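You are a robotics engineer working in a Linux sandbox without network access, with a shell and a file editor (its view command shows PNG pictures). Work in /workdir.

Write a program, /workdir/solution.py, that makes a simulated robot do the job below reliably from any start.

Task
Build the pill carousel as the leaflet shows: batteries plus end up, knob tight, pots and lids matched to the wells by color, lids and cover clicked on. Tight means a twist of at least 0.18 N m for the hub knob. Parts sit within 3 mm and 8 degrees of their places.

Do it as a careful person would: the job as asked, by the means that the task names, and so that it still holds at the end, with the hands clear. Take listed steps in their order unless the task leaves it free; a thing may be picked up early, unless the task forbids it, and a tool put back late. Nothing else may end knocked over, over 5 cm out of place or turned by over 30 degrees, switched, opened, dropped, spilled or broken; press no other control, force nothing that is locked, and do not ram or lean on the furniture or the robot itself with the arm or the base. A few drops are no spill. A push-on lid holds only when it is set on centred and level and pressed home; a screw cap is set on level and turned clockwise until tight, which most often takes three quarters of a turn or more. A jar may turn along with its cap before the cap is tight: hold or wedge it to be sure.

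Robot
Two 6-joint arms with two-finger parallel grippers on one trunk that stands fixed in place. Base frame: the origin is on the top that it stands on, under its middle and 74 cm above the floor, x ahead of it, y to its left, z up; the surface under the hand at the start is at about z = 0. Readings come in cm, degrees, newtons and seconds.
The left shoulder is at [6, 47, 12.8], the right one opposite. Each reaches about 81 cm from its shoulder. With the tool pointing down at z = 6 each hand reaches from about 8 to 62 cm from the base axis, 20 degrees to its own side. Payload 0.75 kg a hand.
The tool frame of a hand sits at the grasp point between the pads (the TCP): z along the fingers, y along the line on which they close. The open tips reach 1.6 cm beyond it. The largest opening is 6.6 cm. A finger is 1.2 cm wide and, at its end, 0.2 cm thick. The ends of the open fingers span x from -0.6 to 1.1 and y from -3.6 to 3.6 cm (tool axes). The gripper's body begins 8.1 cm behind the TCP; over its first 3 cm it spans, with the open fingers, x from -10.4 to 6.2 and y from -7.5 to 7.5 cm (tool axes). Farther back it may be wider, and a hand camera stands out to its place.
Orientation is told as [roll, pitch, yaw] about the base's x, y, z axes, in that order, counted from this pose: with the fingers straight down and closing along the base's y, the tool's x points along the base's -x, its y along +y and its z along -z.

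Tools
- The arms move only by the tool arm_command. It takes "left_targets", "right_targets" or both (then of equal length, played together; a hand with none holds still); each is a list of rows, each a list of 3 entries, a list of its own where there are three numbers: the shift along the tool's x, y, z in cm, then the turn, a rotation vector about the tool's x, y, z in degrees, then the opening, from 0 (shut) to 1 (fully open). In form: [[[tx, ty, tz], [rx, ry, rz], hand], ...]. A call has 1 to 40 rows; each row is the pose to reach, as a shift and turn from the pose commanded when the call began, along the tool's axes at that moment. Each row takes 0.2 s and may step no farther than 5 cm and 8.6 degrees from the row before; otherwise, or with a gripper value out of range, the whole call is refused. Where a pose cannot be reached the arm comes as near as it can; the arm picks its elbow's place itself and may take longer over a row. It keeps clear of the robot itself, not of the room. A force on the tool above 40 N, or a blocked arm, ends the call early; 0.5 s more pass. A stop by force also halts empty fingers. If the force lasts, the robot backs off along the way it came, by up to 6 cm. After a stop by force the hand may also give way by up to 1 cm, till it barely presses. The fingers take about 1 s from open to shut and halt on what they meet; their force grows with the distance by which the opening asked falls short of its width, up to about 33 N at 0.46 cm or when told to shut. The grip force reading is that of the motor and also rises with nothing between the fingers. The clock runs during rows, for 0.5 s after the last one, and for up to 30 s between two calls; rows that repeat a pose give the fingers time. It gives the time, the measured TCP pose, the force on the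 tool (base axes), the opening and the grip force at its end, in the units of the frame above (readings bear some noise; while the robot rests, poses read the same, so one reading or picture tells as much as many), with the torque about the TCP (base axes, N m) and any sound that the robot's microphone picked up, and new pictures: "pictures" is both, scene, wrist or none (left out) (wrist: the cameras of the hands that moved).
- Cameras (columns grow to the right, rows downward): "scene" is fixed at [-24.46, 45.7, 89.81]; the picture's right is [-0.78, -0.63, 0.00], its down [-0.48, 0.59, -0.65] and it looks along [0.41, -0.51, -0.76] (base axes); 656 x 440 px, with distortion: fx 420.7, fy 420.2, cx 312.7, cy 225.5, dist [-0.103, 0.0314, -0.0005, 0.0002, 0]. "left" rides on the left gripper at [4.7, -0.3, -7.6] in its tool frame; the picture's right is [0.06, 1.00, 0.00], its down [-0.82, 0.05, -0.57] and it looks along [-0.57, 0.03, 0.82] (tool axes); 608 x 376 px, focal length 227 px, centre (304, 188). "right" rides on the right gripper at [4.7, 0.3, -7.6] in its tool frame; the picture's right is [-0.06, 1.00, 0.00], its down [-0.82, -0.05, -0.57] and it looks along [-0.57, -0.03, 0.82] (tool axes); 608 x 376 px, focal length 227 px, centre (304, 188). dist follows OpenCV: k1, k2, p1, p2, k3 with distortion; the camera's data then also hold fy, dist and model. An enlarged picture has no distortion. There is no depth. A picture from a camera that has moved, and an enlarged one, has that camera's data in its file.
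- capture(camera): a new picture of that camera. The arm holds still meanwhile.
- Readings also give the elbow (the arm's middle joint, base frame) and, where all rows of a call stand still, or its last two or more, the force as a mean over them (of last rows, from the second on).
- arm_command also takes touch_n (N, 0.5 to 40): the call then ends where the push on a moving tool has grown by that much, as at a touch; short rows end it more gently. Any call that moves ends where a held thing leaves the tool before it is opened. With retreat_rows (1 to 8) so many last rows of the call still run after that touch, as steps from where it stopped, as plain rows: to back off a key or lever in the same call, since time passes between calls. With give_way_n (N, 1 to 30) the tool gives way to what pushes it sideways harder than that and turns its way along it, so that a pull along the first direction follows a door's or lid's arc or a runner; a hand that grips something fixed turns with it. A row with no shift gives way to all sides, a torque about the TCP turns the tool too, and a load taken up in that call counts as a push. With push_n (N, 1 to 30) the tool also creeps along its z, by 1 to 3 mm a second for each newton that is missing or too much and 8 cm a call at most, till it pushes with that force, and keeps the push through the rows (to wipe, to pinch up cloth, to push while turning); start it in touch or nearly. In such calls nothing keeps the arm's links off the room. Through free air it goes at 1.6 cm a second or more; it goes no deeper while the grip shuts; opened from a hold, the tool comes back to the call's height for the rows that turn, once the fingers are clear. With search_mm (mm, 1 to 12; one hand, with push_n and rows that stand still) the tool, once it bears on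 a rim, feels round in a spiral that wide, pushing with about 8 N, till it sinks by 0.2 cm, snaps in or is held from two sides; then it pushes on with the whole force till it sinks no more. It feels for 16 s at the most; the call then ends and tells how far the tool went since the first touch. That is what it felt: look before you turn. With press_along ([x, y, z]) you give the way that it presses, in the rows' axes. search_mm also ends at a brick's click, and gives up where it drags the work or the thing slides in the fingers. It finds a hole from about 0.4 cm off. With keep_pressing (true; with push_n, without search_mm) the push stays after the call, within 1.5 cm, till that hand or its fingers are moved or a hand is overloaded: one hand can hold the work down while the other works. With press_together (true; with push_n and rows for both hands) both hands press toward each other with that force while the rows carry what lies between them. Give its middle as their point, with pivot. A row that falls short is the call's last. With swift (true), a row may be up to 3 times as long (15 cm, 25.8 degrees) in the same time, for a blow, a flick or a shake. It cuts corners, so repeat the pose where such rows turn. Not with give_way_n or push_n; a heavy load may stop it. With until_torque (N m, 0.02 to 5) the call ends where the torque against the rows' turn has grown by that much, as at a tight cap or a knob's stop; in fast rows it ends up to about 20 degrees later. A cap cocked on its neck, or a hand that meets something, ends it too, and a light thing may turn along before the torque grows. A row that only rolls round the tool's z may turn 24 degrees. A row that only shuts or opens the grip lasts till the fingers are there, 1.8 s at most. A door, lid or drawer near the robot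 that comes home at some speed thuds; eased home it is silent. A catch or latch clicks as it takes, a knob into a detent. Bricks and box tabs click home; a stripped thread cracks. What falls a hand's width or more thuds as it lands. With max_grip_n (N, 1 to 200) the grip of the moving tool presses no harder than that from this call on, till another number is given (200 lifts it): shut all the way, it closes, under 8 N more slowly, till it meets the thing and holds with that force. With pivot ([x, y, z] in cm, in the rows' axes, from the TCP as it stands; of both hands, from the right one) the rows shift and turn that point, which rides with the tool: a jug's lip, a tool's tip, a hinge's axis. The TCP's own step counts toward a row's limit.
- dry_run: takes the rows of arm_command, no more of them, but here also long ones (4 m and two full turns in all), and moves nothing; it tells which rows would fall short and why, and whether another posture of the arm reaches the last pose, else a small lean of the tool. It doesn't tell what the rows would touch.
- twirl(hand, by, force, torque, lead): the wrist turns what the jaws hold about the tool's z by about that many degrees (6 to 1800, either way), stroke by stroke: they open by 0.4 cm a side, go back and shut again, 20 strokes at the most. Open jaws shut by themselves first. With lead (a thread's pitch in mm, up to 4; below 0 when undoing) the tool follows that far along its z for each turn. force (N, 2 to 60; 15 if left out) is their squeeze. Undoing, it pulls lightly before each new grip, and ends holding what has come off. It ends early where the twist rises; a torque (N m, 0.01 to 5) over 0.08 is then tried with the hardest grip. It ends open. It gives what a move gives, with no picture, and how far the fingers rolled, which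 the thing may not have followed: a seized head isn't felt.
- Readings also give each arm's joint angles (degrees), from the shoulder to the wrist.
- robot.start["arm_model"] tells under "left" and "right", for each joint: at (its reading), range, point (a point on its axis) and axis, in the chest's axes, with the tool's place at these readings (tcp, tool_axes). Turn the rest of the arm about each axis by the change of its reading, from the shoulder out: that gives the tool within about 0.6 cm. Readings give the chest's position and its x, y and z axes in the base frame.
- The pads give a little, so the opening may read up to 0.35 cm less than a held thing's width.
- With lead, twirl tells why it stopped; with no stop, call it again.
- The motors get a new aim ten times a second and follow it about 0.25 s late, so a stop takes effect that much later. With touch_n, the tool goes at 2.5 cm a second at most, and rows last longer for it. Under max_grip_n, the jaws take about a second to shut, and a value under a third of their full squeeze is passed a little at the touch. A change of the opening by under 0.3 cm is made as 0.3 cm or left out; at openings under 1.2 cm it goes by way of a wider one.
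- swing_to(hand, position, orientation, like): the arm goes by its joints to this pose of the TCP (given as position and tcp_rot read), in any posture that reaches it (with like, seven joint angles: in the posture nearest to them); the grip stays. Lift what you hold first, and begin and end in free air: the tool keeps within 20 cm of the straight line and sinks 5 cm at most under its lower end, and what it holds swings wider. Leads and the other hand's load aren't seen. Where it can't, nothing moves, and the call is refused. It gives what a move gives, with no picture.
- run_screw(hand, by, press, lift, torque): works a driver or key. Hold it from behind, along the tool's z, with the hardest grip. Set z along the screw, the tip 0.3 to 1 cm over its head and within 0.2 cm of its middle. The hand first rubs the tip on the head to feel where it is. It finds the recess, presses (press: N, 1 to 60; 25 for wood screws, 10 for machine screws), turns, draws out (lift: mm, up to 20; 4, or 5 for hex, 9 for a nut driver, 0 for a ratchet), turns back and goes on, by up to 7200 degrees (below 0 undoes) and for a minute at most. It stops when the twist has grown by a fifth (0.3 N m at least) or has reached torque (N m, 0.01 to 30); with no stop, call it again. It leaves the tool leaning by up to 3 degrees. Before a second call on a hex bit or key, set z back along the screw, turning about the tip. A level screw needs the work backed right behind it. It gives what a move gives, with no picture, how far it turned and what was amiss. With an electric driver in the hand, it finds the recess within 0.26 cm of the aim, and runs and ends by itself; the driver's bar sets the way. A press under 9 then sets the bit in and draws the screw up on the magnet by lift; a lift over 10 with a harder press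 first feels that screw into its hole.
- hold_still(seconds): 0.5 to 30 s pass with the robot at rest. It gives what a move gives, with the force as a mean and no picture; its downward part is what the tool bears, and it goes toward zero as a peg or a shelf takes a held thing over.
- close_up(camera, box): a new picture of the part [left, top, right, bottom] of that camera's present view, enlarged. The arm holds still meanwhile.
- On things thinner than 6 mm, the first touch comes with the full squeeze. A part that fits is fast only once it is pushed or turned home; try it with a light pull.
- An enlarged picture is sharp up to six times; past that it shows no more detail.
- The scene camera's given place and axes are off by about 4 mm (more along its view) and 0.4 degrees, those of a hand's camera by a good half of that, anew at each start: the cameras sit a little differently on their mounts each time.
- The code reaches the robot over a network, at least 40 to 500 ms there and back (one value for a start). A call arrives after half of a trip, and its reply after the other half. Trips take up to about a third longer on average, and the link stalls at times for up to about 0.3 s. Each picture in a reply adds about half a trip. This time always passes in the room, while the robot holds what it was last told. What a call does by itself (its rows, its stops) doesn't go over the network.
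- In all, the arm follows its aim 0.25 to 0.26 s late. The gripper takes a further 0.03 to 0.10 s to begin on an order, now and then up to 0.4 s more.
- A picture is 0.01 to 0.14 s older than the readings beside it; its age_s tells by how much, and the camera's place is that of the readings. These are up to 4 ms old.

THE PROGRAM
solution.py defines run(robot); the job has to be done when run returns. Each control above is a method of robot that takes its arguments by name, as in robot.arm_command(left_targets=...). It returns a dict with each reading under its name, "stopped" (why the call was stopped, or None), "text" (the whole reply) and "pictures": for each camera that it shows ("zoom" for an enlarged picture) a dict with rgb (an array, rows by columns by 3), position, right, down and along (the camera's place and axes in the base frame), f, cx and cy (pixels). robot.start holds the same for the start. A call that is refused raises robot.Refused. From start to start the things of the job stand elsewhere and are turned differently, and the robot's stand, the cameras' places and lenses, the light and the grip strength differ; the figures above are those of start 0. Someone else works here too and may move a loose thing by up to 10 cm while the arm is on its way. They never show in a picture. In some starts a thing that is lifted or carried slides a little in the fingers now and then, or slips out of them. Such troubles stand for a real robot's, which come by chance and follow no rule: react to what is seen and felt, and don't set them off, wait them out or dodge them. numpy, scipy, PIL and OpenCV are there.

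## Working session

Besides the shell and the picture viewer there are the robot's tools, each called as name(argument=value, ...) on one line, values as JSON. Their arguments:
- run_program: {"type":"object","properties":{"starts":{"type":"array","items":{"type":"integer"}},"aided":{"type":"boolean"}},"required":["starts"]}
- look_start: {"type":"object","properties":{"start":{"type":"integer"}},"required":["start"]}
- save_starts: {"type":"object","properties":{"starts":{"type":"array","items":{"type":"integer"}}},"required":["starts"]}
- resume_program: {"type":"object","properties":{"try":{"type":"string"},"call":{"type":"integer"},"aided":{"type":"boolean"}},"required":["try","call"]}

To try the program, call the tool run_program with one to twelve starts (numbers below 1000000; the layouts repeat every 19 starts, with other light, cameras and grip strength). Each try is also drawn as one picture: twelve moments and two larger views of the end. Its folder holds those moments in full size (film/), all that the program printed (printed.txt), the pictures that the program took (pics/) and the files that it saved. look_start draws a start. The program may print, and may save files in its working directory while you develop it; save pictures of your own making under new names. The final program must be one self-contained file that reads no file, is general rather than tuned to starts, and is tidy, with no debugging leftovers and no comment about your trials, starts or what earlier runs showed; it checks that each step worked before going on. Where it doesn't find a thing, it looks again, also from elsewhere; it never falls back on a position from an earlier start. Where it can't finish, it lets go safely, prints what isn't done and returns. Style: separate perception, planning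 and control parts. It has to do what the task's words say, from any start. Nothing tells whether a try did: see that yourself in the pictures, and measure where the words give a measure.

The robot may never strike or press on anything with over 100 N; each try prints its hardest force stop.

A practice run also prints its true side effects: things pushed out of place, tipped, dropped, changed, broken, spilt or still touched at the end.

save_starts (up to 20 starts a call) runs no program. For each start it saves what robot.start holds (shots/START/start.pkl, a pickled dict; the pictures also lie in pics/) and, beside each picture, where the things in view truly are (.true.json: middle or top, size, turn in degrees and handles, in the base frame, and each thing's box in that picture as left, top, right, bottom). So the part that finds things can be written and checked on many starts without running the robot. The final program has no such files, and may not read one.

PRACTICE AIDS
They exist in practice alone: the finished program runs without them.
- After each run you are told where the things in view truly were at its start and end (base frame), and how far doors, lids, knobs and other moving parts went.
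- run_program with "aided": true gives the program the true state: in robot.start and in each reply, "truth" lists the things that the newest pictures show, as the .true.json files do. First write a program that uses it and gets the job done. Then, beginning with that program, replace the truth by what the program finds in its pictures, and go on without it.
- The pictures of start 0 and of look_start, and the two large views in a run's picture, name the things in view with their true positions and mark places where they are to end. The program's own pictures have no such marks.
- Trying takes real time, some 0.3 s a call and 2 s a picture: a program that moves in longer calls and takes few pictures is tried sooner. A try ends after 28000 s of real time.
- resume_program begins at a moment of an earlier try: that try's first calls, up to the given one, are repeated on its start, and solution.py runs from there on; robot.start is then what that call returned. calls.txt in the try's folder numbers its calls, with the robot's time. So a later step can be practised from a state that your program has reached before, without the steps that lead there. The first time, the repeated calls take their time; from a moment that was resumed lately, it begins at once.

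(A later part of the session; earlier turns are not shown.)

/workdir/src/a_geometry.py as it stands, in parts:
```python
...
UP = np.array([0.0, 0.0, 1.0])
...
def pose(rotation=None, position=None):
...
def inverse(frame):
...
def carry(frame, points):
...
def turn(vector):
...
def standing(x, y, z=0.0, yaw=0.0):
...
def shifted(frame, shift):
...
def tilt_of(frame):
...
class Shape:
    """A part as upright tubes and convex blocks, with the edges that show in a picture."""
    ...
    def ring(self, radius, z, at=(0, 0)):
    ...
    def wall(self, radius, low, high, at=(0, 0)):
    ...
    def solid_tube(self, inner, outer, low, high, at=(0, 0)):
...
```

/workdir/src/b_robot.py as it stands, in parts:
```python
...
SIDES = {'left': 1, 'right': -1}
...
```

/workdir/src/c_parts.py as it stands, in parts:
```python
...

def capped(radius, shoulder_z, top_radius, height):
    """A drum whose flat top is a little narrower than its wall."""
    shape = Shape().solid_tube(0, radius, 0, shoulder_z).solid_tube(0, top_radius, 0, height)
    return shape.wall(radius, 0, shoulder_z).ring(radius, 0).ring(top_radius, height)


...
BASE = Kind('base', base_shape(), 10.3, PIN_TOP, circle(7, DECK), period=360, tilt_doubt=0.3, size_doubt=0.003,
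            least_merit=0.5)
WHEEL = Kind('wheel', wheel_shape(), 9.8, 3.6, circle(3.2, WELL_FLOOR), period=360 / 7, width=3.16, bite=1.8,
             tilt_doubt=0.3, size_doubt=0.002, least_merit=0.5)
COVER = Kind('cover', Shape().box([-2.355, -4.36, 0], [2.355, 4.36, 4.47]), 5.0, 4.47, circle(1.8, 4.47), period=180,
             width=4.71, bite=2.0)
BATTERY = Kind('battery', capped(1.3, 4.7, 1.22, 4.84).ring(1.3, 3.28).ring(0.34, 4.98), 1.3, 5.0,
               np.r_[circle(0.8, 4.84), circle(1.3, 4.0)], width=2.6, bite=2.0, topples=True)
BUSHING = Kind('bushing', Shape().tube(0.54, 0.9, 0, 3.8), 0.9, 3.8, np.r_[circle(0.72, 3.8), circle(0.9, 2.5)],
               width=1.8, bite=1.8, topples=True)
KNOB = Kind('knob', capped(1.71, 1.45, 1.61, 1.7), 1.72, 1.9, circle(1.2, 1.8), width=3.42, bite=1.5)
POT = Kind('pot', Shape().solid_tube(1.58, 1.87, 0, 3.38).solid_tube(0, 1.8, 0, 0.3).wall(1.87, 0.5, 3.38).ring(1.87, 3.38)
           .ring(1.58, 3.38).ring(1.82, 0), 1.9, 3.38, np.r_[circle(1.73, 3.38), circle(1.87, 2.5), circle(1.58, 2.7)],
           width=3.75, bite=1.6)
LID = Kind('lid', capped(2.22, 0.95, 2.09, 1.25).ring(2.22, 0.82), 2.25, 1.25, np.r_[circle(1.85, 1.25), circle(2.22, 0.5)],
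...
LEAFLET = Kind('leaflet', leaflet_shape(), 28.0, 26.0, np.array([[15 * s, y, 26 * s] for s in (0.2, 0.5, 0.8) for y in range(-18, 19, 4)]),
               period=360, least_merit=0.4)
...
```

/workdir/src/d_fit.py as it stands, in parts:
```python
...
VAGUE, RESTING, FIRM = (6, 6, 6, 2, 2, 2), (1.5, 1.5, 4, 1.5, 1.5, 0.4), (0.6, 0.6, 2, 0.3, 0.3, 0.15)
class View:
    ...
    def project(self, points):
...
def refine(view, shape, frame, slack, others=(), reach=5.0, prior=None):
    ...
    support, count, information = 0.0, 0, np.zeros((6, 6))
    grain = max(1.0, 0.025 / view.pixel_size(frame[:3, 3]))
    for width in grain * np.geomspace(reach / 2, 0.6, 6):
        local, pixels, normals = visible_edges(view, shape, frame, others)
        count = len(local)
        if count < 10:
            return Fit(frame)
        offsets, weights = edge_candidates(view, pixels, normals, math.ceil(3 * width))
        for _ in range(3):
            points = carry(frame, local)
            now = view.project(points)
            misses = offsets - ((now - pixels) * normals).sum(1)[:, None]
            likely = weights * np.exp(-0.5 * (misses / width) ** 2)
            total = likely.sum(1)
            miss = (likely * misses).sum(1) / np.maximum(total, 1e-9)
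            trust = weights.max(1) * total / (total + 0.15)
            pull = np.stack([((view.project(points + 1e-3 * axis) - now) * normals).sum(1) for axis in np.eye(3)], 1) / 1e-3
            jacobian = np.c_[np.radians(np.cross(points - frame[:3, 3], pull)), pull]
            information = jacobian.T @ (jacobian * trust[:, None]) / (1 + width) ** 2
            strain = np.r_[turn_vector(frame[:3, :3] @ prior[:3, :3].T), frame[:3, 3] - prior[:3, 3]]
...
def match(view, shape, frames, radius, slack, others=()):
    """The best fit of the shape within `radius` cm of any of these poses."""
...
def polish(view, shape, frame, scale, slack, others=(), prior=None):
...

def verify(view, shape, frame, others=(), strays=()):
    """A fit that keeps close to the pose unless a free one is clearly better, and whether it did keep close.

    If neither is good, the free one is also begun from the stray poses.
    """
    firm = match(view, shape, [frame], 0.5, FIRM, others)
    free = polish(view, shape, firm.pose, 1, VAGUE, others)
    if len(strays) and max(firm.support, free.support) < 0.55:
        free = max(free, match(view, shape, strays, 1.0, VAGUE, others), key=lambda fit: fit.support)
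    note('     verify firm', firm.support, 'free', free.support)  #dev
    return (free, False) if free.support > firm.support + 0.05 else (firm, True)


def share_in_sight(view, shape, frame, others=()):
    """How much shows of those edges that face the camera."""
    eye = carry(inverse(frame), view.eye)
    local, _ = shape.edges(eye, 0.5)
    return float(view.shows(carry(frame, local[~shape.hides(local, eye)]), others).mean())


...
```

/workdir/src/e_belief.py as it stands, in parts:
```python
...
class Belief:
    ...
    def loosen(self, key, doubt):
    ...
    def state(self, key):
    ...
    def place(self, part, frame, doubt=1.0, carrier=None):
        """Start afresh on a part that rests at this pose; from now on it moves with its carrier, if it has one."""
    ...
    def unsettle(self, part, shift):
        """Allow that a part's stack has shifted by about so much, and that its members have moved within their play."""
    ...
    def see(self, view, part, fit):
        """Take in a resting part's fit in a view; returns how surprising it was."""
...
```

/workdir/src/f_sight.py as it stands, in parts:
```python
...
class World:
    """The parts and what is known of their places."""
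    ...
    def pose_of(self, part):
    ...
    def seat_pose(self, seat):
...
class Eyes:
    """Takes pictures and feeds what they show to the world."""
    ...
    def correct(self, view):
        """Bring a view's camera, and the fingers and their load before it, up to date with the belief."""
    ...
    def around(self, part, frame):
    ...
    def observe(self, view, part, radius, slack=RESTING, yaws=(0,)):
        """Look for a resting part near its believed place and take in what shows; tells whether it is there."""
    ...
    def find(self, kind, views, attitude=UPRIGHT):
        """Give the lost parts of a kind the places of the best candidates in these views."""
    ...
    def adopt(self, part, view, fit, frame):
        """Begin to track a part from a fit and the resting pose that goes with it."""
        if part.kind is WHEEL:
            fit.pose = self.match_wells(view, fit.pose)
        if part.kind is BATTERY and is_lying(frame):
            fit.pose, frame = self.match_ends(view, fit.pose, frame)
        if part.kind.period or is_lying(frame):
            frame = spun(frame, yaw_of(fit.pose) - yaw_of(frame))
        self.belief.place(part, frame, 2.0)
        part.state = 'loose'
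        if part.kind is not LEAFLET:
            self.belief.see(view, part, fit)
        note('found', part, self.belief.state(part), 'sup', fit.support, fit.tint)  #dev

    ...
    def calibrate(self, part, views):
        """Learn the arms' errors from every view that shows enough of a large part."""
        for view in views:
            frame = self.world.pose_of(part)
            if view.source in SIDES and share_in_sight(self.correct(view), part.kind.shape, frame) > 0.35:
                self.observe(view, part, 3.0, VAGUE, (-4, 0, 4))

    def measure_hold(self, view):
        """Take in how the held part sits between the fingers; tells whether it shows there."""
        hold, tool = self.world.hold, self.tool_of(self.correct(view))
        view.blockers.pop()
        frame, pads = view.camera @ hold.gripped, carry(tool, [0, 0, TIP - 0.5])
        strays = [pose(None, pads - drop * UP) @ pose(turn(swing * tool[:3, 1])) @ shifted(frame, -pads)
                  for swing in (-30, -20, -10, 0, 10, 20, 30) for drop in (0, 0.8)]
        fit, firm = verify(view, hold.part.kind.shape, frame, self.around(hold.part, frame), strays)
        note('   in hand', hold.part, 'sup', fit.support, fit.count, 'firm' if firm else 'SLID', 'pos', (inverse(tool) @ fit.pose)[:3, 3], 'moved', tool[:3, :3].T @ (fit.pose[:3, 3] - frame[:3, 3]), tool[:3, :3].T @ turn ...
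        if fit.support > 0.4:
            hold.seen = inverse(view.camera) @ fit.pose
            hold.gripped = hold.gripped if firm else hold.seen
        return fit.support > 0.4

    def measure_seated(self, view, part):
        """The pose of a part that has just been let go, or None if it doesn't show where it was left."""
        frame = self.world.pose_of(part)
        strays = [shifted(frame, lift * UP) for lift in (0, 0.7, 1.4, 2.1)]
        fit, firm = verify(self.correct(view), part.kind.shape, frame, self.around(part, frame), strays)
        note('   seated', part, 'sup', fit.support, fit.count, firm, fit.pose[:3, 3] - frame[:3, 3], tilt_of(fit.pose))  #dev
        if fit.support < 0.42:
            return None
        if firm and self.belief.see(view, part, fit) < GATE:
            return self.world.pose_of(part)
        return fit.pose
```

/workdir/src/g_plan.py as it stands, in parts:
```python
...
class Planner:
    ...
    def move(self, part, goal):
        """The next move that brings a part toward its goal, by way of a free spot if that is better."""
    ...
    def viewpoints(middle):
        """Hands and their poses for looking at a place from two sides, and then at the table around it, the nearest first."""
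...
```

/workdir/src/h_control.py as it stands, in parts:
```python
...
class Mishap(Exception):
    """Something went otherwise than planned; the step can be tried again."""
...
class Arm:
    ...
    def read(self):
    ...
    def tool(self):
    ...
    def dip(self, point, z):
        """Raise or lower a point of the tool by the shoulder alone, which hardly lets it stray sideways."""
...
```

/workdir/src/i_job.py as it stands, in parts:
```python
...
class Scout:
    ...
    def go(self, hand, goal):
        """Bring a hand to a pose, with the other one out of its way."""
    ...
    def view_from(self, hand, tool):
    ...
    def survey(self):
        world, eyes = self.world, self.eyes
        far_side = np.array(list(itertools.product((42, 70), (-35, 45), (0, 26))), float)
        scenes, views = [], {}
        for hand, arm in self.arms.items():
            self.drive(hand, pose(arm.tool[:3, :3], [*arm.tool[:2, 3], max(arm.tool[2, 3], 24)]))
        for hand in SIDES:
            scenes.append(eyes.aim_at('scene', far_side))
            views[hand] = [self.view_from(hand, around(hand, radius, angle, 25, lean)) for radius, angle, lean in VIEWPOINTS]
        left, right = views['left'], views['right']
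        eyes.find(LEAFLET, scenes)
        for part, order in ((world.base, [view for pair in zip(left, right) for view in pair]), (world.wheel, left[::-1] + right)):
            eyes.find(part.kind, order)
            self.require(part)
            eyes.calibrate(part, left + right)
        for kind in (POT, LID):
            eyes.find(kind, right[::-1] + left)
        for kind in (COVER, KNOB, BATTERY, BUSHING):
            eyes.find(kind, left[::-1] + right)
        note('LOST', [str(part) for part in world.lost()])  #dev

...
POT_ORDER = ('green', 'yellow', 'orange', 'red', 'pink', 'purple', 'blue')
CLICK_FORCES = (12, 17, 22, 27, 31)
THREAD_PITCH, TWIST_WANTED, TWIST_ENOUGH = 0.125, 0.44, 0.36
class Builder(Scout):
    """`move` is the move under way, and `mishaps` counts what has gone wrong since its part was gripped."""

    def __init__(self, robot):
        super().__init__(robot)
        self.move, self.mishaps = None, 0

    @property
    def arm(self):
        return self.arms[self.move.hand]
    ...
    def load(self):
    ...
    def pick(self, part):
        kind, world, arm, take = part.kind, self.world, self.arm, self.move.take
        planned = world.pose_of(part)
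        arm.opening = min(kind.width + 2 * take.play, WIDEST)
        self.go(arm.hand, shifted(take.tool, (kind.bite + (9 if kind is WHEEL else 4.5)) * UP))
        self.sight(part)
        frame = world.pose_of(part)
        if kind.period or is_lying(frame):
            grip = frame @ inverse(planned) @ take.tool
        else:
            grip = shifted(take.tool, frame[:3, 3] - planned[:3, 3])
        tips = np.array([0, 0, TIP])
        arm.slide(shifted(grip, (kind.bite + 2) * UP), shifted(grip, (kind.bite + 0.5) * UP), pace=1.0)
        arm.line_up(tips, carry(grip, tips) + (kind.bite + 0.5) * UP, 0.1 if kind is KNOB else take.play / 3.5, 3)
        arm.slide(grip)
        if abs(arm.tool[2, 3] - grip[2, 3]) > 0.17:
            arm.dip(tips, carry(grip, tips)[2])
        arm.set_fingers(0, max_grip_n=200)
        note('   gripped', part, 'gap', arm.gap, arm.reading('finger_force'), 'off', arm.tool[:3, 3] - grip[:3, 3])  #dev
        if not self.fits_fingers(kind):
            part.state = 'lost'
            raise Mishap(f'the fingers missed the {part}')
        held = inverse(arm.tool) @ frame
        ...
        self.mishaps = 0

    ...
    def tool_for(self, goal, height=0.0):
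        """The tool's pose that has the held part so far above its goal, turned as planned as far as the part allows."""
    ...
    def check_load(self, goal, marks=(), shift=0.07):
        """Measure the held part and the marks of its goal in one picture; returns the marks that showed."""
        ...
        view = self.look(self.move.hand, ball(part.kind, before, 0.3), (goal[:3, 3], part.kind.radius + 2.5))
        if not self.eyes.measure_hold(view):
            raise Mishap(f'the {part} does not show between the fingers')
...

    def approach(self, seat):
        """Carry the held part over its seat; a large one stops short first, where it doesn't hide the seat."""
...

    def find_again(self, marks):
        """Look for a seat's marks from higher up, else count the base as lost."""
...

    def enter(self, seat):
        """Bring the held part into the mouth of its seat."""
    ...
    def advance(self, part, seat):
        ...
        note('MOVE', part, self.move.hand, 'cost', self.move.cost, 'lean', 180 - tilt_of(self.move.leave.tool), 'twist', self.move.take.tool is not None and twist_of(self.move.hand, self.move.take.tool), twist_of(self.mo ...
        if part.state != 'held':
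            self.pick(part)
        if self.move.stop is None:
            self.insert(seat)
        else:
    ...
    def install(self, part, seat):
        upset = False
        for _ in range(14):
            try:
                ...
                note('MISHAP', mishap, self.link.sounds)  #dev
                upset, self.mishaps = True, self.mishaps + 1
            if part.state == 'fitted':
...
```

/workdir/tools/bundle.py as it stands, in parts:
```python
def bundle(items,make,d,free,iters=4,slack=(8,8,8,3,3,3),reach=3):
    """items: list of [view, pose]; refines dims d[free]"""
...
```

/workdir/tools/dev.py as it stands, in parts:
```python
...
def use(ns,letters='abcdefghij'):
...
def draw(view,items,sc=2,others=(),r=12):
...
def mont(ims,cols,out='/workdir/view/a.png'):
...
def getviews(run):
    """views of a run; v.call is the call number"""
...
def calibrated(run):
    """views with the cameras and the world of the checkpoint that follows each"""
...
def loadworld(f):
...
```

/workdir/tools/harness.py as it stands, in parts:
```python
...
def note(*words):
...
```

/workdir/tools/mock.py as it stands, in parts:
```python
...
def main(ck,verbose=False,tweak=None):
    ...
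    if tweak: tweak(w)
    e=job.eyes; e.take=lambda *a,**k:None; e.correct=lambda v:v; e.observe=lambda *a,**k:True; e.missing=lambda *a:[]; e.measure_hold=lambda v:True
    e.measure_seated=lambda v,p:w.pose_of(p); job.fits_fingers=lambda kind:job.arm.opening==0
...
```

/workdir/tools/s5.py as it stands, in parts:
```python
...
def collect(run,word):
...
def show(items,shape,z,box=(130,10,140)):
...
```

View /workdir/view/a.png

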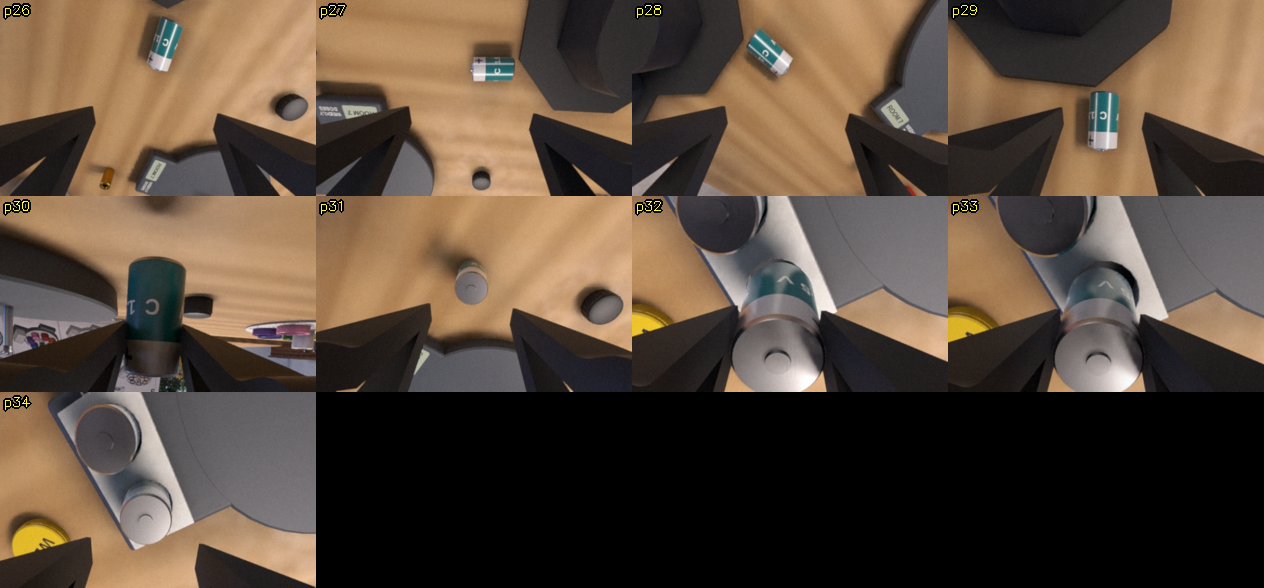

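```bash
cd /workdir/tools && for r in 27 24 30; do echo == $r; grep "ENTRY\|HOME\|press" ../runs/017_start$r/notes.txt | cut -c1-130; done; grep "ENTRY" ../runs/017_start35/notes.txt | grep -v lid | cut -c1-130;  grep -c "dip moved" ../runs/01[567]*/notes.txt; cat bundle.py; cat > s7.py <<'EOF'
from s5 import *
items=collect('017_start30','knob')[::3]+collect('017_start35','knob')+collect('016_start6','knob')
items=[it for it in items if not (it[1][2,3]<0.01 and False)]
for it in items: it[1]=match(it[0],KNOB.shape,[it[1]],0.5,(.3,.3,1,1,1,.2)).pose
def knob(d):
    s=Shape().solid_tube(0,d['r'],0,d['zs']).solid_tube(0,d['rt'],0,d['zt']).wall(d['r'],0.0,d['zs']).ring(d['r'],d['zb']).ring(d['rt'],d['zt']).ring(d['r'],d['zs'])
    return s
print(len(items))
for d in (dict(r=1.71,zs=1.3,rt=1.61,zt=1.7,zb=0),):
    d=bundle(items,knob,d,['r','zs','rt','zt'],iters=6,slack=(.3,.3,1,1,1,.08))
    print([ (round(T[2,3]-P[2,3],2),round(tilt_of(T),1)) for v,T,P,_ in items])
sel=[it for it in items if it[2][2,3]>0.5]
show([sel[0],sel[-1],items[0]],knob(d),.9,(110,90,140))
EOF
python s7.py
```

```text
== 27
[75 p27 388s]    ENTRY battery 0.55 -0.57 [ 32.35 -25.01   3.82] F [2.7, 2.8, -1.1] stretch 38.35 
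[76 p27 390s]    HOME battery [ 0.12  0.1  -0.14]
[105 p33 440s]    ENTRY battery 0.55 -0.61 [ 36.06 -25.02   3.78] F [-0.8, -1.1, -4.8] stretch 40.95 
[106 p33 442s]    HOME battery [ 0.04 -0.01 -0.16]
[135 p39 495s]    ENTRY cover 0.55 -0.49 [ 34.12 -24.99   3.9 ] F [-0.5, 0.3, -1.5] stretch 39.38 
[136 p39 497s]    HOME cover [0.13 0.09 0.22]
[145 p40 508s]    press 12 z [ 34.28 -24.9    7.97] F [2.8, 0.8, 18.2] 
[146 p40 509s]    press 17 z [ 34.25 -24.92   7.88] F [2.9, 1.6, 23.2] heard: snap
[160 p43 536s]    ENTRY bushing 0.55 -0.43 [ 34.48 -11.38   6.57] F [-1.4, -2.7, -1.2] stretch 49.31 
[161 p43 539s]    HOME bushing [-0.    0.1   0.13]
== 24
[60 p23 220s]    ENTRY battery 0.55 -0.75 [38.42  5.01  3.64] F [4.9, -6.6, 0.1] stretch 55.94 
[61 p23 222s]    HOME battery [-0.01 -0.06 -0.14]
[82 p27 258s]    ENTRY battery 0.55 -0.55 [34.64  5.05  3.84] F [-5.1, 6.5, -4.0] stretch 53.56 
[83 p27 260s]    HOME battery [-0.02 -0.07 -0.11]
[102 p31 301s]    ENTRY cover 0.55 -0.36 [36.61  4.82  4.03] F [0.0, -0.8, 0.5] stretch 54.42 
[103 p31 302s]    HOME cover [-0.02  0.05  0.16]
[111 p32 314s]    press 12 z [36.47  4.99  7.57] F [-1.3, 1.5, 12.2] 
[112 p32 315s]    press 17 z [36.49  4.92  7.5 ] F [4.8, -6.9, 23.1] heard: snap
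[126 p35 343s]    ENTRY bushing 0.55 -0.52 [35.77 -8.56  6.48] F [1.3, 1.6, -0.8] stretch 52.15 
[127 p35 346s]    HOME bushing [0.11 0.06 0.14]
== 30
[67 p26 249s]    ENTRY battery 0.55 -0.65 [33.07 -2.41  3.74] F [-1.2, 2.3, -3.5] stretch 55.43 
[68 p26 251s]    HOME battery [ 0.08 -0.02 -0.13]
[89 p30 299s]    ENTRY battery 0.55 -0.38 [36.92 -1.85  4.01] F [0.5, -0.4, -2.1] stretch 57.95 
[90 p30 301s]    HOME battery [-0.05  0.07 -0.14]
[107 p34 336s]    ENTRY cover 0.55 -0.56 [35.12 -2.16  3.83] F [6.5, -12.4, 1.6] stretch 57.95 
[108 p34 337s]    HOME cover [-0.04  0.03  0.4 ]
[116 p35 347s]    press 12 z [35.02 -2.14  7.53] F [-1.5, 7.5, 13.6] heard: snap
[129 p38 368s]    ENTRY bushing 0.55 -0.54 [32.49 11.28  6.46] F [-2.4, 3.7, -5.0] stretch 48.24 
[130 p38 371s]    HOME bushing [-0.01  0.08  0.14]
[147 p42 404s]    ENTRY wheel 0.55 -0.49 [32.51 11.29  5.51] F [-2.7, 4.1, -3.6] stretch 47.67 
[148 p42 407s]    HOME wheel [-0.01  0.02 -0.08]
[56 p23 258s]    ENTRY battery 0.55 -0.53 [27.58  1.48  3.86] F [3.6, -7.8, -0.3] stretch 52.92 
[94 p33 364s]    ENTRY battery 0.55 -0.72 [31.32  1.57  3.67] F [1.0, -2.0, -1.5] stretch 54.76 
[114 p37 403s]    ENTRY cover 0.55 -0.53 [29.5   1.53  3.86] F [-1.6, 2.9, -3.7] stretch 53.74 
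[138 p41 447s]    ENTRY bushing 0.55 -0.56 [29.44 15.18  6.44] F [0.1, 1.0, -3.7] stretch 43.79 
[162 p46 507s]    ENTRY wheel 0.55 -0.42 [29.46 15.17  5.58] F [2.4, -2.0, -2.2] stretch 43.05 
[181 p50 555s]    ENTRY knob 0.55 -0.21 [29.48 15.14  6.79] F [-2.5, 3.3, -0.2] stretch 42.81 
[263 p58 752s]    ENTRY green pot 0.55 -0.50 [34.93 18.18  3.5 ] F [-0.1, 0.3, -2.9] stretch 43.39 
[292 p64 819s]    ENTRY yellow pot 0.55 -0.48 [30.76 21.57  3.52] F [-1.7, 1.3, -1.6] stretch 38.58 
[323 p70 892s]    ENTRY orange pot 0.55 -0.74 [25.46 20.2   3.26] F [2.7, -4.3, -0.5] stretch 36.10 
[340 p74 935s]    ENTRY red pot 0.55 -0.51 [23.01 15.15  3.49] F [-0.3, -0.1, -1.2] stretch 37.52 
[356 p78 974s]    ENTRY pink pot 0.55 -0.54 [25.28 10.26  3.46] F [0.2, -1.7, -0.8] stretch 43.91 
[386 p84 1044s]    ENTRY purple pot 0.55 -0.59 [30.79  8.89  3.41] F [3.1, -6.5, 0.6] stretch 47.49 
[415 p90 1122s]    ENTRY blue pot 0.55 -0.56 [35.05 12.44  3.44] F [-0.1, -0.2, -1.9] stretch 47.63 
../runs/015_start14/notes.txt:9
../runs/015_start2/notes.txt:21
../runs/015_start6/notes.txt:60
../runs/016_start6/notes.txt:15
../runs/017_start24/notes.txt:6
../runs/017_start27/notes.txt:5
../runs/017_start30/notes.txt:8
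../runs/017_start35/notes.txt:41
def bundle(items,make,d,free,iters=4,slack=(8,8,8,3,3,3),reach=3):
    """items: list of [view, pose]; refines dims d[free]"""
    d=dict(d)
    for it in range(iters):
        S=make(d); H=np.zeros((len(free),)*2); g=np.zeros(len(free)); sup=[]
        for item in items:
            v=item[0]; f=refine(v,S,item[1],slack,reach=reach); T=item[1]=f.pose; sup.append(f.support)
            eye=carry(inverse(T),v.eye); step=3*v.pixel_size(T[:3,3])
            loc,al=S.edges(eye,step); keep=~S.hides(loc,eye)&v.shows(carry(T,loc))
            P=carry(T,loc[keep]); px=v.project(P); t=unit(v.project(carry(T,loc[keep]+.01*al[keep]))-px); n=np.c_[-t[:,1],t[:,0]]
            off,w=edge_candidates(v,px,n,4); wd=2.0 if it<iters-2 else .9
            lk=w*np.exp(-.5*(off/wd)**2); tot=lk.sum(1); miss=(lk*off).sum(1)/np.maximum(tot,1e-9); tr=w.max(1)*tot/(tot+.15)
            pull=np.stack([((v.project(P+1e-3*a)-px)*n).sum(1) for a in np.eye(3)],1)/1e-3
            Jp=np.c_[np.radians(np.cross(P-T[:3,3],pull)),pull]; Jd=[]
            for k in free:
                e=dict(d); e[k]+=1e-6; l2,_=make(e).edges(eye,step)
                Jd.append(((v.project(carry(T,l2[keep]))-px)*n).sum(1)/1e-6 if len(l2)==len(loc) else 0*miss)
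            Jd=np.array(Jd).T; A=Jp.T@(Jp*tr[:,None])+np.diag(1/np.square(slack)); B=Jp.T@(Jd*tr[:,None])
            H+=Jd.T@(Jd*tr[:,None])-B.T@np.linalg.solve(A,B); g+=Jd.T@(tr*miss)-B.T@np.linalg.solve(A,Jp.T@(tr*miss))
        H+=np.eye(len(free))*4
        s=np.linalg.solve(H,g)
        for k,x in zip(free,s): d[k]+=x
    sd=np.sqrt(np.diag(np.linalg.inv(H)))*.5
    print('support',np.array(sup)); print(' '.join(f'{k}={d[k]:.3f}({e:.3f})' for k,e in zip(free,sd)))
    return d
13
support [0.66 0.67 0.66 0.67 0.67 0.67 0.67 0.62 0.48 0.48 0.65 0.53 0.53]
r=1.713(0.002) zs=1.321(0.005) rt=1.622(0.002) zt=1.660(0.005)
[(np.float64(-0.01), 0.0), (np.float64(-0.04), 0.0), (np.float64(-0.03), 0.0), (np.float64(-0.03), 0.0), (np.float64(-0.04), 0.0), (np.float64(-0.03), 0.0), (np.float64(-0.03), 0.0), (np.float64(-0.05), 0.0), (np.float64(0.01), 0.4), (np.float64(0.0), 0.1), (np.float64(-0.07), 0.0), (np.float64(-0.01), 0.6), (np.float64(-0.02), 0.5)]
```

View /workdir/view/a.png

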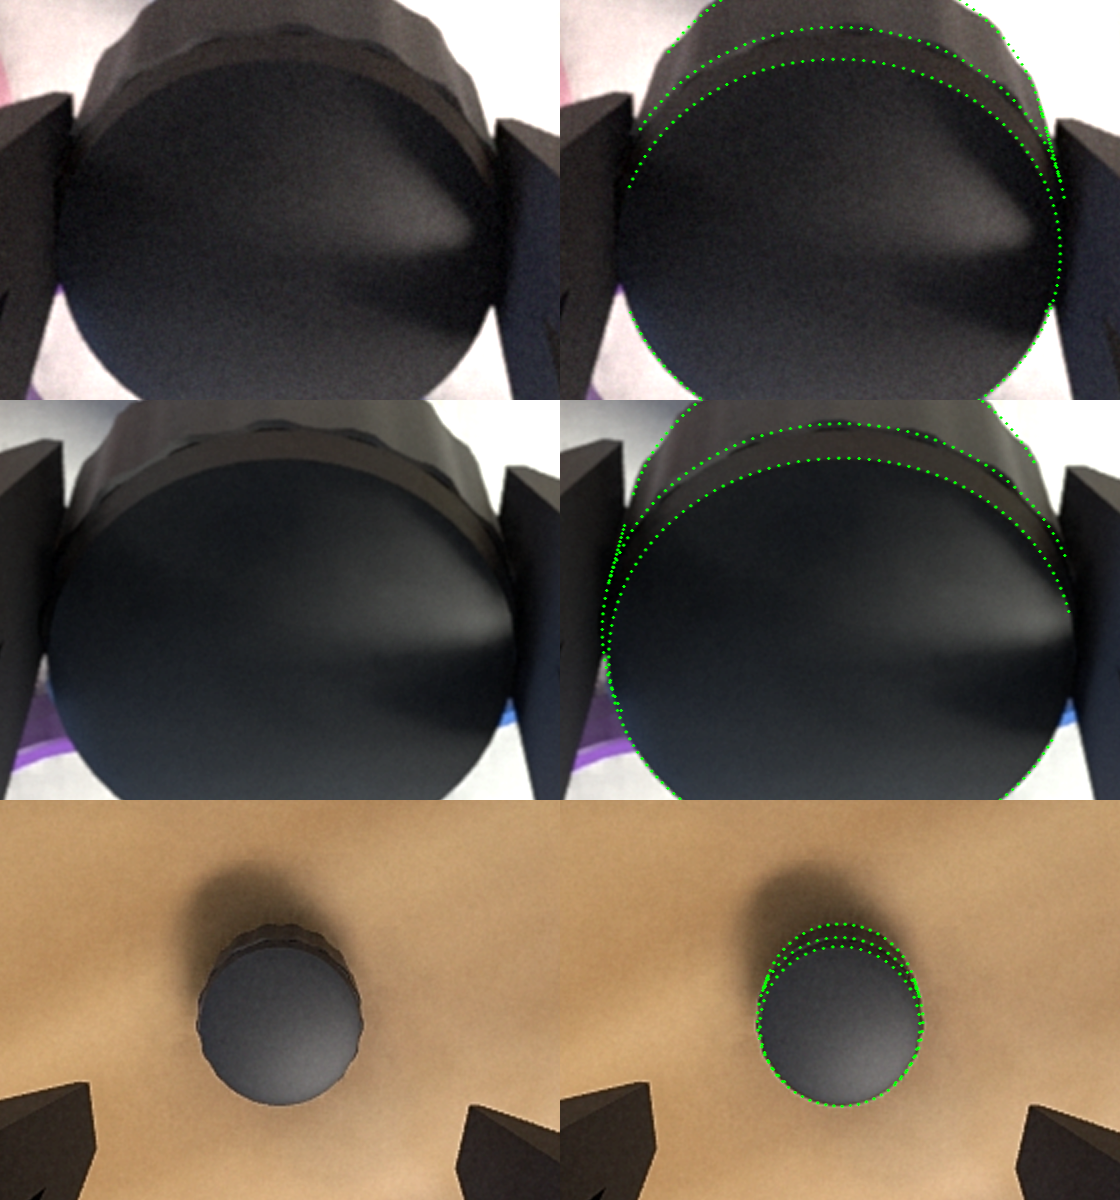

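```bash
cd /workdir/tools && cat > s8.py <<'EOF'
from s5 import *
items=collect('017_start30','knob')+collect('017_start35','knob')+collect('016_start6','knob')
def knob(r,zs,rt,zt,seam=None,zb=0):
    s=Shape().solid_tube(0,r,0,zs).solid_tube(0,rt,0,zt).wall(r,0,zs).ring(r,zb).ring(rt,zt)
    return s.ring(seam,zs) if seam else s
for name,s in dict(old=KNOB.shape,a=knob(1.71,1.32,1.62,1.66,1.71),b=knob(1.71,1.32,1.62,1.66),c=knob(1.68,1.32,1.62,1.66),d=knob(1.68,1.32,1.62,1.62),e=knob(1.68,1.3,1.62,1.6,1.68),f=knob(1.68,1.3,1.62,1.56),g=knob(1.7,1.3,1.62,1.6)).items():
    out=[]
    for v,T,*_ in items:
        f=match(v,s,[T],0.5,FIRM); g=polish(v,s,f.pose,1,VAGUE)
        out.append((f.support,g.support,f.pose[2,3]-T[2,3],tilt_of(g.pose),T[2,3]>0.01))
    out=np.array(out); h=out[out[:,4]==1]
    print(name,'table',out[out[:,4]==0].mean(0)[:4],'hand',h.mean(0)[:4],'min',h[:,0].min().round(2),'max gain',(h[:,1]-h[:,0]).max().round(2))
items=[]
for r in ('017_start30','017_start35','017_start24','017_start27'): items+=collect(r,'battery')
items=[it for it in items if it[0].name[:3] not in ()]
for it in items: f=match(it[0],BATTERY.shape,[it[1]],0.5,(.3,.3,1,1,1,.2)); it[1]=f.pose; it.append(f.support)
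items=[it[:4] for it in items if it[4]>.5]
def bat(d):
    return Shape().solid_tube(0,d['r'],0,d['zs']).solid_tube(0,d['rt'],0,d['zt']).wall(d['r'],0,d['zs']).ring(d['r'],d['zb']).ring(d['rt'],d['zt']).ring(d['r'],d['zl']).ring(d['rn'],d['zn'])
d=bundle(items,bat,dict(r=1.3,zs=4.7,rt=1.22,zt=4.84,zb=0.05,zl=3.28,rn=.34,zn=4.98),['r','rt','zt','zb','zl','rn','zn'],iters=6,slack=(.3,.3,1,1,1,.08))
print([round(float(T[2,3]-P[2,3]),2) for v,T,P,_ in items])
V=calibrated('017_start35'); ims=[]
for p in (25,28,29):
    v=V[p-1]; f=match(v,bat(d),[standing(11.4,33.6,0,y)@BATTERY.lying for y in (-86,)],1.5,(2,2,6,1,1,.6)); print(f.support,f.pose[:3,3]); c=(3*v.project(carry(f.pose,[0,0,2.5]))).astype(int)
    for im in (cv2.resize(v.rgb,None,fx=3,fy=3,interpolation=cv2.INTER_CUBIC),draw(v,[(bat(d),f.pose)],3,r=20)): ims.append(im[max(c[1]-220,0):c[1]+220,c[0]-200:c[0]+200])
mont(ims[::2]+ims[1::2],3)
EOF
python s8.py
```

```text
old table [ 0.68  0.65 -0.04  3.31] hand [ 0.58  0.58 -0.04  0.25] min 0.49 max gain 0.0
a table [ 0.67  0.67 -0.03  0.37] hand [ 0.51  0.51 -0.02  0.75] min 0.47 max gain 0.0
b table [ 0.68  0.65 -0.04  4.45] hand [ 0.58  0.58 -0.03  0.7 ] min 0.5 max gain 0.0
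c table [0.66 0.69 0.05 4.15] hand [0.54 0.55 0.02 1.71] min 0.46 max gain 0.01
d table [0.66 0.69 0.09 3.97] hand [0.54 0.55 0.07 2.03] min 0.46 max gain 0.02
e table [0.64 0.65 0.14 1.97] hand [0.47 0.47 0.1  2.25] min 0.42 max gain 0.01
f table [0.65 0.69 0.15 3.74] hand [0.56 0.57 0.16 2.71] min 0.48 max gain 0.05
g table [0.67 0.66 0.05 4.18] hand [0.57 0.57 0.06 1.46] min 0.49 max gain 0.01
support [0.69 0.64 0.66 0.75 0.75 0.68 0.67 0.56 0.57 0.62 0.61 0.65 0.61 0.66 0.74 0.77 0.65 0.83 0.76 0.64 0.67 0.7  0.71 0.69 0.58 0.66 0.7  0.76 0.73]
r=1.303(0.003) rt=1.223(0.003) zt=4.823(0.020) zb=0.119(0.030) zl=3.295(0.024) rn=0.343(0.001) zn=4.965(0.020)
[0.03, -0.01, 0.02, 0.02, -0.01, 0.0, -0.0, 0.02, 0.0, 0.06, 0.05, 0.02, 0.0, 0.06, 0.01, 0.0, 0.06, -0.01, 0.02, 0.04, 0.01, -0.02, -0.03, -0.02, 0.07, 0.01, -0.04, -0.03, -0.01]
0.6777649791520522 [11.24 36.14  1.44]
0.6231476897313987 [11.36 36.2   1.5 ]
0.5421879359956848 [11.26 36.09  1.47]
```

View /workdir/view/a.png

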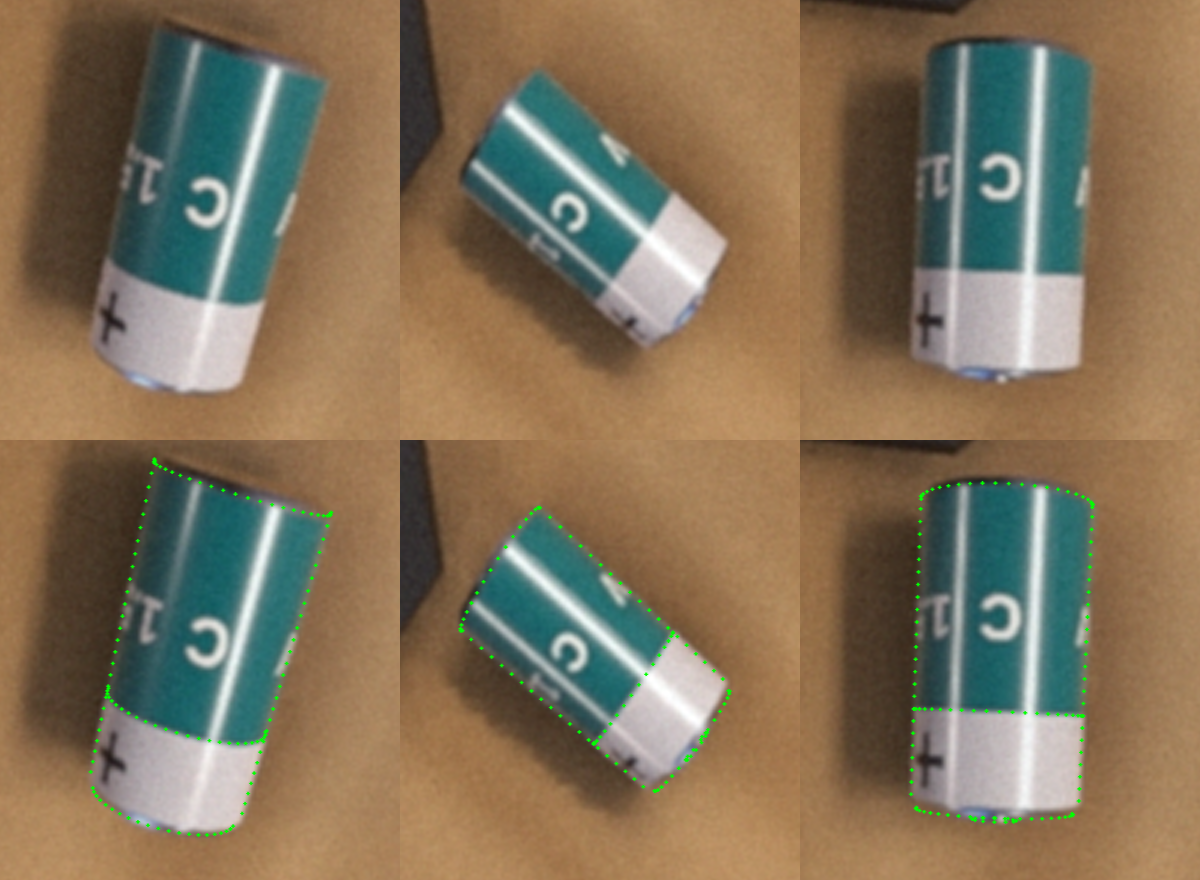

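```bash
cd /workdir/tools && cat > s9.py <<'EOF'
from s5 import *
items=[it for r in ('017_start30','017_start35','016_start6') for it in collect(r,'knob') if it[1][2,3]>.5]
def knob(r,zs,rt,zt,seam=None,zb=0):
    s=Shape().solid_tube(0,r,0,zs).solid_tube(0,rt,0,zt).wall(r,0,zs).ring(r,zb).ring(rt,zt)
    return s.ring(*seam) if seam else s
for name,s in dict(old=KNOB.shape,a=knob(1.71,1.32,1.62,1.66,(1.71,1.32)),b=knob(1.71,1.32,1.62,1.66),h=knob(1.71,1.32,1.62,1.66,(1.63,1.32)),i=knob(1.71,1.3,1.62,1.66,(1.63,1.36))).items():
    out=[]
    for v,T,*_ in items:
        f=match(v,s,[T],0.5,FIRM); pads=carry(v.tool,[0,0,1.2])
        strays = [pose(None, pads - drop * UP) @ pose(turn(swing * v.tool[:3, 1])) @ shifted(T, -pads) for swing in (-30, -20, -10, 0, 10, 20, 30) for drop in (0, 0.8)]
        g=match(v,s,strays,1.0,VAGUE); out.append((f.support,g.support-f.support,tilt_of(g.pose)))
    print(name); print(np.array(out).T)
EOF
python s9.py
```

```text
old
[[ 0.52  0.63  0.53  0.65  0.53  0.64  0.54  0.64  0.53  0.64  0.49  0.63  0.5   0.61  0.57  0.53  0.62  0.6 ]
 [ 0.08  0.    0.07  0.    0.08 -0.    0.09  0.    0.08 -0.    0.11  0.    0.09  0.    0.    0.03  0.    0.  ]
 [ 6.27  0.21  5.96  0.18  5.79  0.07  5.8   0.29  6.16  0.26  5.8   0.05  6.15  0.4   0.26  7.63  0.28  0.07]]
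a
[[ 0.49  0.52  0.49  0.53  0.5   0.53  0.51  0.53  0.49  0.53  0.47  0.52  0.47  0.51  0.5   0.48  0.55  0.54]
 [-0.    0.02  0.    0.04  0.01  0.01  0.    0.    0.01  0.02  0.03  0.02  0.01  0.05 -0.01 -0.    0.   -0.  ]
 [ 5.79  6.79  5.42  6.99  5.28  6.94  5.31  0.58  5.68  6.84  5.45  6.8   5.66  7.06  0.77  0.17  1.04  0.82]]
b
[[ 0.54  0.63  0.53  0.65  0.54  0.64  0.55  0.64  0.54  0.64  0.51  0.62  0.5   0.62  0.56  0.53  0.63  0.62]
 [ 0.06 -0.    0.07  0.    0.08 -0.    0.08  0.    0.07  0.    0.09 -0.    0.08  0.    0.    0.03 -0.    0.  ]
 [ 5.7   0.71  5.36  0.75  5.2   0.64  5.14  0.55  5.59  0.73  5.3   0.53  5.48  0.67  0.73  6.98  1.02  0.8 ]]
h
[[ 0.4   0.54  0.4   0.56  0.41  0.54  0.41  0.56  0.41  0.55  0.39  0.53  0.41  0.52  0.43  0.4   0.47  0.47]
 [ 0.09 -0.    0.09 -0.    0.1  -0.    0.02 -0.    0.09 -0.01  0.1  -0.01  0.07  0.    0.03  0.04  0.    0.  ]
 [ 5.33  1.02  5.1   1.08  4.93  1.11 16.59  0.76  5.18  1.05  4.91  1.04  5.23  1.   19.57 21.13  0.99  0.76]]
i
[[ 0.39  0.54  0.4   0.57  0.42  0.55  0.43  0.56  0.4   0.55  0.39  0.54  0.4   0.52  0.42  0.4   0.47  0.46]
 [ 0.1   0.01  0.11 -0.    0.1  -0.    0.02  0.    0.1  -0.    0.11  0.    0.09  0.    0.04  0.05 -0.    0.  ]
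 [ 5.24  1.04  5.02  1.08  4.88  1.1  16.7   0.77  5.13  1.06  4.86  1.01  5.17  1.03  5.46  6.42  1.02  0.79]]
```

```bash
cd /workdir && cat > tools/ed.py <<'EOF'
def sub(f,a,b):
    f='/workdir/src/'+f; s=open(f).read(); assert s.count(a)==1,(f,s.count(a),a); open(f,'w').write(s.replace(a,b))
def span(f,a,b,new):
    """replace from a up to (not including) b"""
    f='/workdir/src/'+f; s=open(f).read(); assert s.count(a)==1,(f,s.count(a),a); i=s.index(a); j=s.index(b,i+len(a)) if b else len(s); open(f,'w').write(s[:i]+new+s[j:])
EOF
cd tools && python - <<'EOF'
from ed import *
sub('c_parts.py','''def capped(radius, shoulder_z, top_radius, height):''','''def capped(radius, shoulder_z, top_radius, height, hem=0.0):''')
sub('c_parts.py',"shape.wall(radius, 0, shoulder_z).ring(radius, 0)","shape.wall(radius, hem, shoulder_z).ring(radius, hem)")
sub('c_parts.py',"capped(1.3, 4.7, 1.22, 4.84).ring(1.3, 3.28).ring(0.34, 4.98)","capped(1.3, 4.7, 1.22, 4.83, 0.12).ring(1.3, 3.3).ring(0.34, 4.97)")
sub('c_parts.py',"width=2.6, bite=2.0, topples=True)","width=2.6, bite=2.0, least_merit=0.52, topples=True)")
sub('c_parts.py',"capped(1.71, 1.45, 1.61, 1.7)","capped(1.71, 1.32, 1.62, 1.66)")
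sub('c_parts.py',"width=3.75, bite=1.6)","width=3.75, bite=1.6, topples=True)")
span('d_fit.py',"def verify(","def share_in_sight",'''def verify(view, shape, frame, others=(), strays=(), margin=0.07):
    """A fit that keeps close to the pose unless a free one is better by the margin, and whether it did keep close.

    If neither is good, free ones are also begun from the stray poses; these must be better by twice the margin.
    """
    firm = match(view, shape, [frame], 0.5, FIRM, others)
    free = polish(view, shape, firm.pose, 1, VAGUE, others)
    if len(strays) and max(firm.support, free.support) < 0.55:
        stray = match(view, shape, strays, 1.0, VAGUE, others)
        free = stray if stray.support > max(firm.support + 2 * margin, free.support) else free
    note('     verify firm', firm.support, 'free', free.support)  #dev
    return (free, False) if free.support > firm.support + margin else (firm, True)


''')
span('f_sight.py',"        if fit.support > 0.4:\n            hold.seen","    def measure_seated",'''        if fit.support < 0.36:
            return False
        hold.seen = inverse(view.camera) @ fit.pose
        if not firm or np.linalg.norm(fit.pose[:3, 3] - frame[:3, 3]) > 0.35:
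            hold.gripped = hold.seen
        return True

''')
sub('f_sight.py',"def measure_hold(self, view):","def measure_hold(self, view, margin):")
sub('f_sight.py',"self.around(hold.part, frame), strays)","self.around(hold.part, frame), strays, margin)")
sub('f_sight.py','''        self.belief.place(part, frame, 2.0)
        part.state = 'loose'
        if part.kind is not LEAFLET:
            self.belief.see(view, part, fit)
''','''        self.belief.place(part, frame, max(2.0, part.kind.radius / 5))
        part.state = 'loose'
        self.belief.see(view, part, fit)
''')
sub('f_sight.py','''Learn the arms' errors from''','''Learn the errors of the arms and cameras from''')
sub('f_sight.py',"if view.source in SIDES and share_in_sight(","if share_in_sight(")
sub('i_job.py',"            eyes.calibrate(part, left + right)\n","            eyes.calibrate(part, left + right + scenes)\n        eyes.find(LEAFLET, left[:4] + right[:4])\n")
sub('i_job.py',"if not self.eyes.measure_hold(view):","if not self.eyes.measure_hold(view, 0.07 + 0.02 * self.setbacks):")
sub('i_job.py','''`move` is the move under way, and `mishaps` counts what has gone wrong since its part was gripped."""''','''`move` is the move under way; `setbacks` counts the mishaps with its part, `mishaps` those since it was gripped."""''')
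sub('i_job.py',"self.move, self.mishaps = None, 0","self.move, self.setbacks, self.mishaps = None, 0, 0")
sub('i_job.py',"        upset = False\n        for _ in range(14):","        upset, self.setbacks = False, 0\n        for _ in range(14):")
sub('i_job.py',"upset, self.mishaps = True, self.mishaps + 1","upset, self.setbacks, self.mishaps = True, self.setbacks + 1, self.mishaps + 1")
sub('i_job.py','''        if abs(arm.tool[2, 3] - grip[2, 3]) > 0.17:
            arm.dip(tips, carry(grip, tips)[2])
''','''        for _ in range(3):
            if not -0.35 < arm.tool[2, 3] - grip[2, 3] < 0.17:
                arm.dip(tips, carry(grip, tips)[2] - 0.05)
''')
span('i_job.py',"    def approach(self, seat):","    def find_again",'''    def preview(self, seat):
        """Look at a seat with the hand as it will stand there, before a large part hides it."""
        world, hand = self.world, self.move.hand
        view = self.view_from(hand, shifted(self.move.leave.tool, (seat.clear + 2) * UP))
        world.belief.unsettle(seat.marks[-1], 0.25)
        if not [mark for mark in seat.marks if self.eyes.observe(view, mark, 1.2)]:
            self.find_again(seat)

    def approach(self, seat):
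        """Carry the held part over its seat."""
        goal, large = self.world.seat_pose(seat), self.load.kind in LARGE
        self.go(self.move.hand, self.tool_for(goal, seat.clear + 1.6))
        if not self.check_load(goal, seat.marks, 0.05 if large else 0.25) and not large:
            self.find_again(seat)

''')
span('i_job.py',"    def find_again(","    def enter(",'''    def find_again(self, seat):
        """Look for a seat from higher up, else count the base as lost; either way the move must be planned anew."""
        base = self.world.base
        for hand, tool in itertools.islice(self.planner.viewpoints(self.world.pose_of(base)[:2, 3]), 3):
            view = self.view_from(hand, shifted(tool, 5 * UP))
            self.world.belief.loosen(base, [2, 2, 6])
            if self.eyes.observe(view, seat.marks[0], 4.0, VAGUE, (-8, 0, 8)):
                break
        else:
            base.state = 'lost'
        raise Mishap(f'the {seat.carrier} was not where it had been')

''')
sub('i_job.py',"        if part.state != 'held':\n            self.pick(part)","        if part.state != 'held':\n            if part.kind in LARGE and self.move.stop is None:\n                self.preview(seat)\n            self.pick(part)")
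sub('i_job.py',"CLICK_FORCES = (12, 17, 22, 27, 31)","LARGE = (COVER, WHEEL)\nCLICK_FORCES = (17, 22, 27, 31)")
EOF
sed -i 's/e.measure_hold=lambda v:True/e.measure_hold=lambda *a:True/' mock.py
cat > m2.py <<'EOF'
from mock import *
for L,name in ((1,'orange lid'),(9,'blue lid'),(17,'battery')):
    W=loadworld(f'/workdir/view/world_{L}.pkl'); print(L,[(str(p),W.belief.state(p).round(1).tolist()) for p in W.parts if p.state!='lost' and (str(p)==name or p.kind in (BASE,LEAFLET))])
EOF
python m2.py; cat > d6.py <<'EOF'
"""offline survey exactly as in the job: d6.py RUN"""
from dev import *
use(globals())
from types import SimpleNamespace as NS
for run in sys.argv[1:]:
    G['note']=lambda *w:print(*[f'{x:.2f}' if isinstance(x,float) else x for x in w]) if ('scene' in w or 'found' in w and ('battery' in str(w[1]) or 'leaflet' in str(w[1])) or 'LOST' in w) else None
    V=getviews('/workdir/runs/'+run); job=Builder.__new__(Builder); job.world=World(); job.eyes=Eyes(NS(robot=NS(start={'pictures':{}})),job.world); job.arms={}
    it=iter(V); job.view_from=lambda *a:next(it); job.eyes.aim_at=lambda *a:next(it); t=time.time(); job.survey(); W=job.world
    print(run,'leaflet',W.belief.state(W.leaflet),'scene',W.belief.state('scene'),time.time()-t)
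    ims=[draw(job.eyes.correct(v),[(LEAFLET.shape,W.pose_of(W.leaflet))],.7,r=14) for v in V[:20] if v.source!='scene' and share_in_sight(job.eyes.correct(v),LEAFLET.shape,W.pose_of(W.leaflet))>.15]
    mont(ims[:6],3)
EOF
OMP_NUM_THREADS=1 python d6.py 017_start35
```

```text
1 [('leaflet', [54.3, 5.2, 0.2]), ('base', [31.7, 10.5, 1.8]), ('orange lid', [57.7, -20.2, -0.0])]
9 [('leaflet', [52.8, 6.5, -0.3]), ('base', [34.7, 8.8, -90.2]), ('blue lid', [56.3, -19.8, 0.0])]
17 [('base', [34.4, 9.1, -90.0]), ('battery', [42.8, 55.3, -0.0]), ('battery', [18.7, 47.1, 0.1])]
   cand leaflet scene merit 0.93 0.93 196 [47.46 12.52  0.9 ] -0.42 [350.     0.11   0.44] True
   cand leaflet scene merit 0.55 0.55 186 [47.58  2.09  0.57] 0.98 [3.33 0.15 0.48] TrueTraceback (most recent call last):
  File "/workdir/tools/d6.py", line 8, in <module>
    it=iter(V); job.view_from=lambda *a:next(it); job.eyes.aim_at=lambda *a:next(it); t=time.time(); job.survey(); W=job.world
                                                                                                     ~~~~~~~~~~^^
  File "/workdir/src/i_job.py", line 69, in survey
    eyes.find(LEAFLET, scenes)
    ~~~~~~~~~^^^^^^^^^^^^^^^^^
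  File "/workdir/src/f_sight.py", line 189, in find
    self.adopt(lost[column], *chosen[row][1:])
    ~~~~~~~~~~^^^^^^^^^^^^^^^^^^^^^^^^^^^^^^^^
  File "/workdir/src/f_sight.py", line 202, in adopt
    note('found', part, self.belief.state(part), 'sup', fit.support, fit.tint)  #dev
    ~~~~^^^^^^^^^^^^^^^^^^^^^^^^^^^^^^^^^^^^^^^^^^^^^^^^^^^^^^^^^^^^^^^^^^^^^^
  File "/workdir/tools/d6.py", line 6, in <lambda>
    G['note']=lambda *w:print(*[f'{x:.2f}' if isinstance(x,float) else x for x in w]) if ('scene' in w or 'found' in w and ('battery' in str(w[1]) or 'leaflet' in str(w[1])) or 'LOST' in w) else None
                                                                                          ^^^^^^^^^^^^
ValueError: The truth value of an array with more than one element is ambiguous. Use a.any() or a.all()
```

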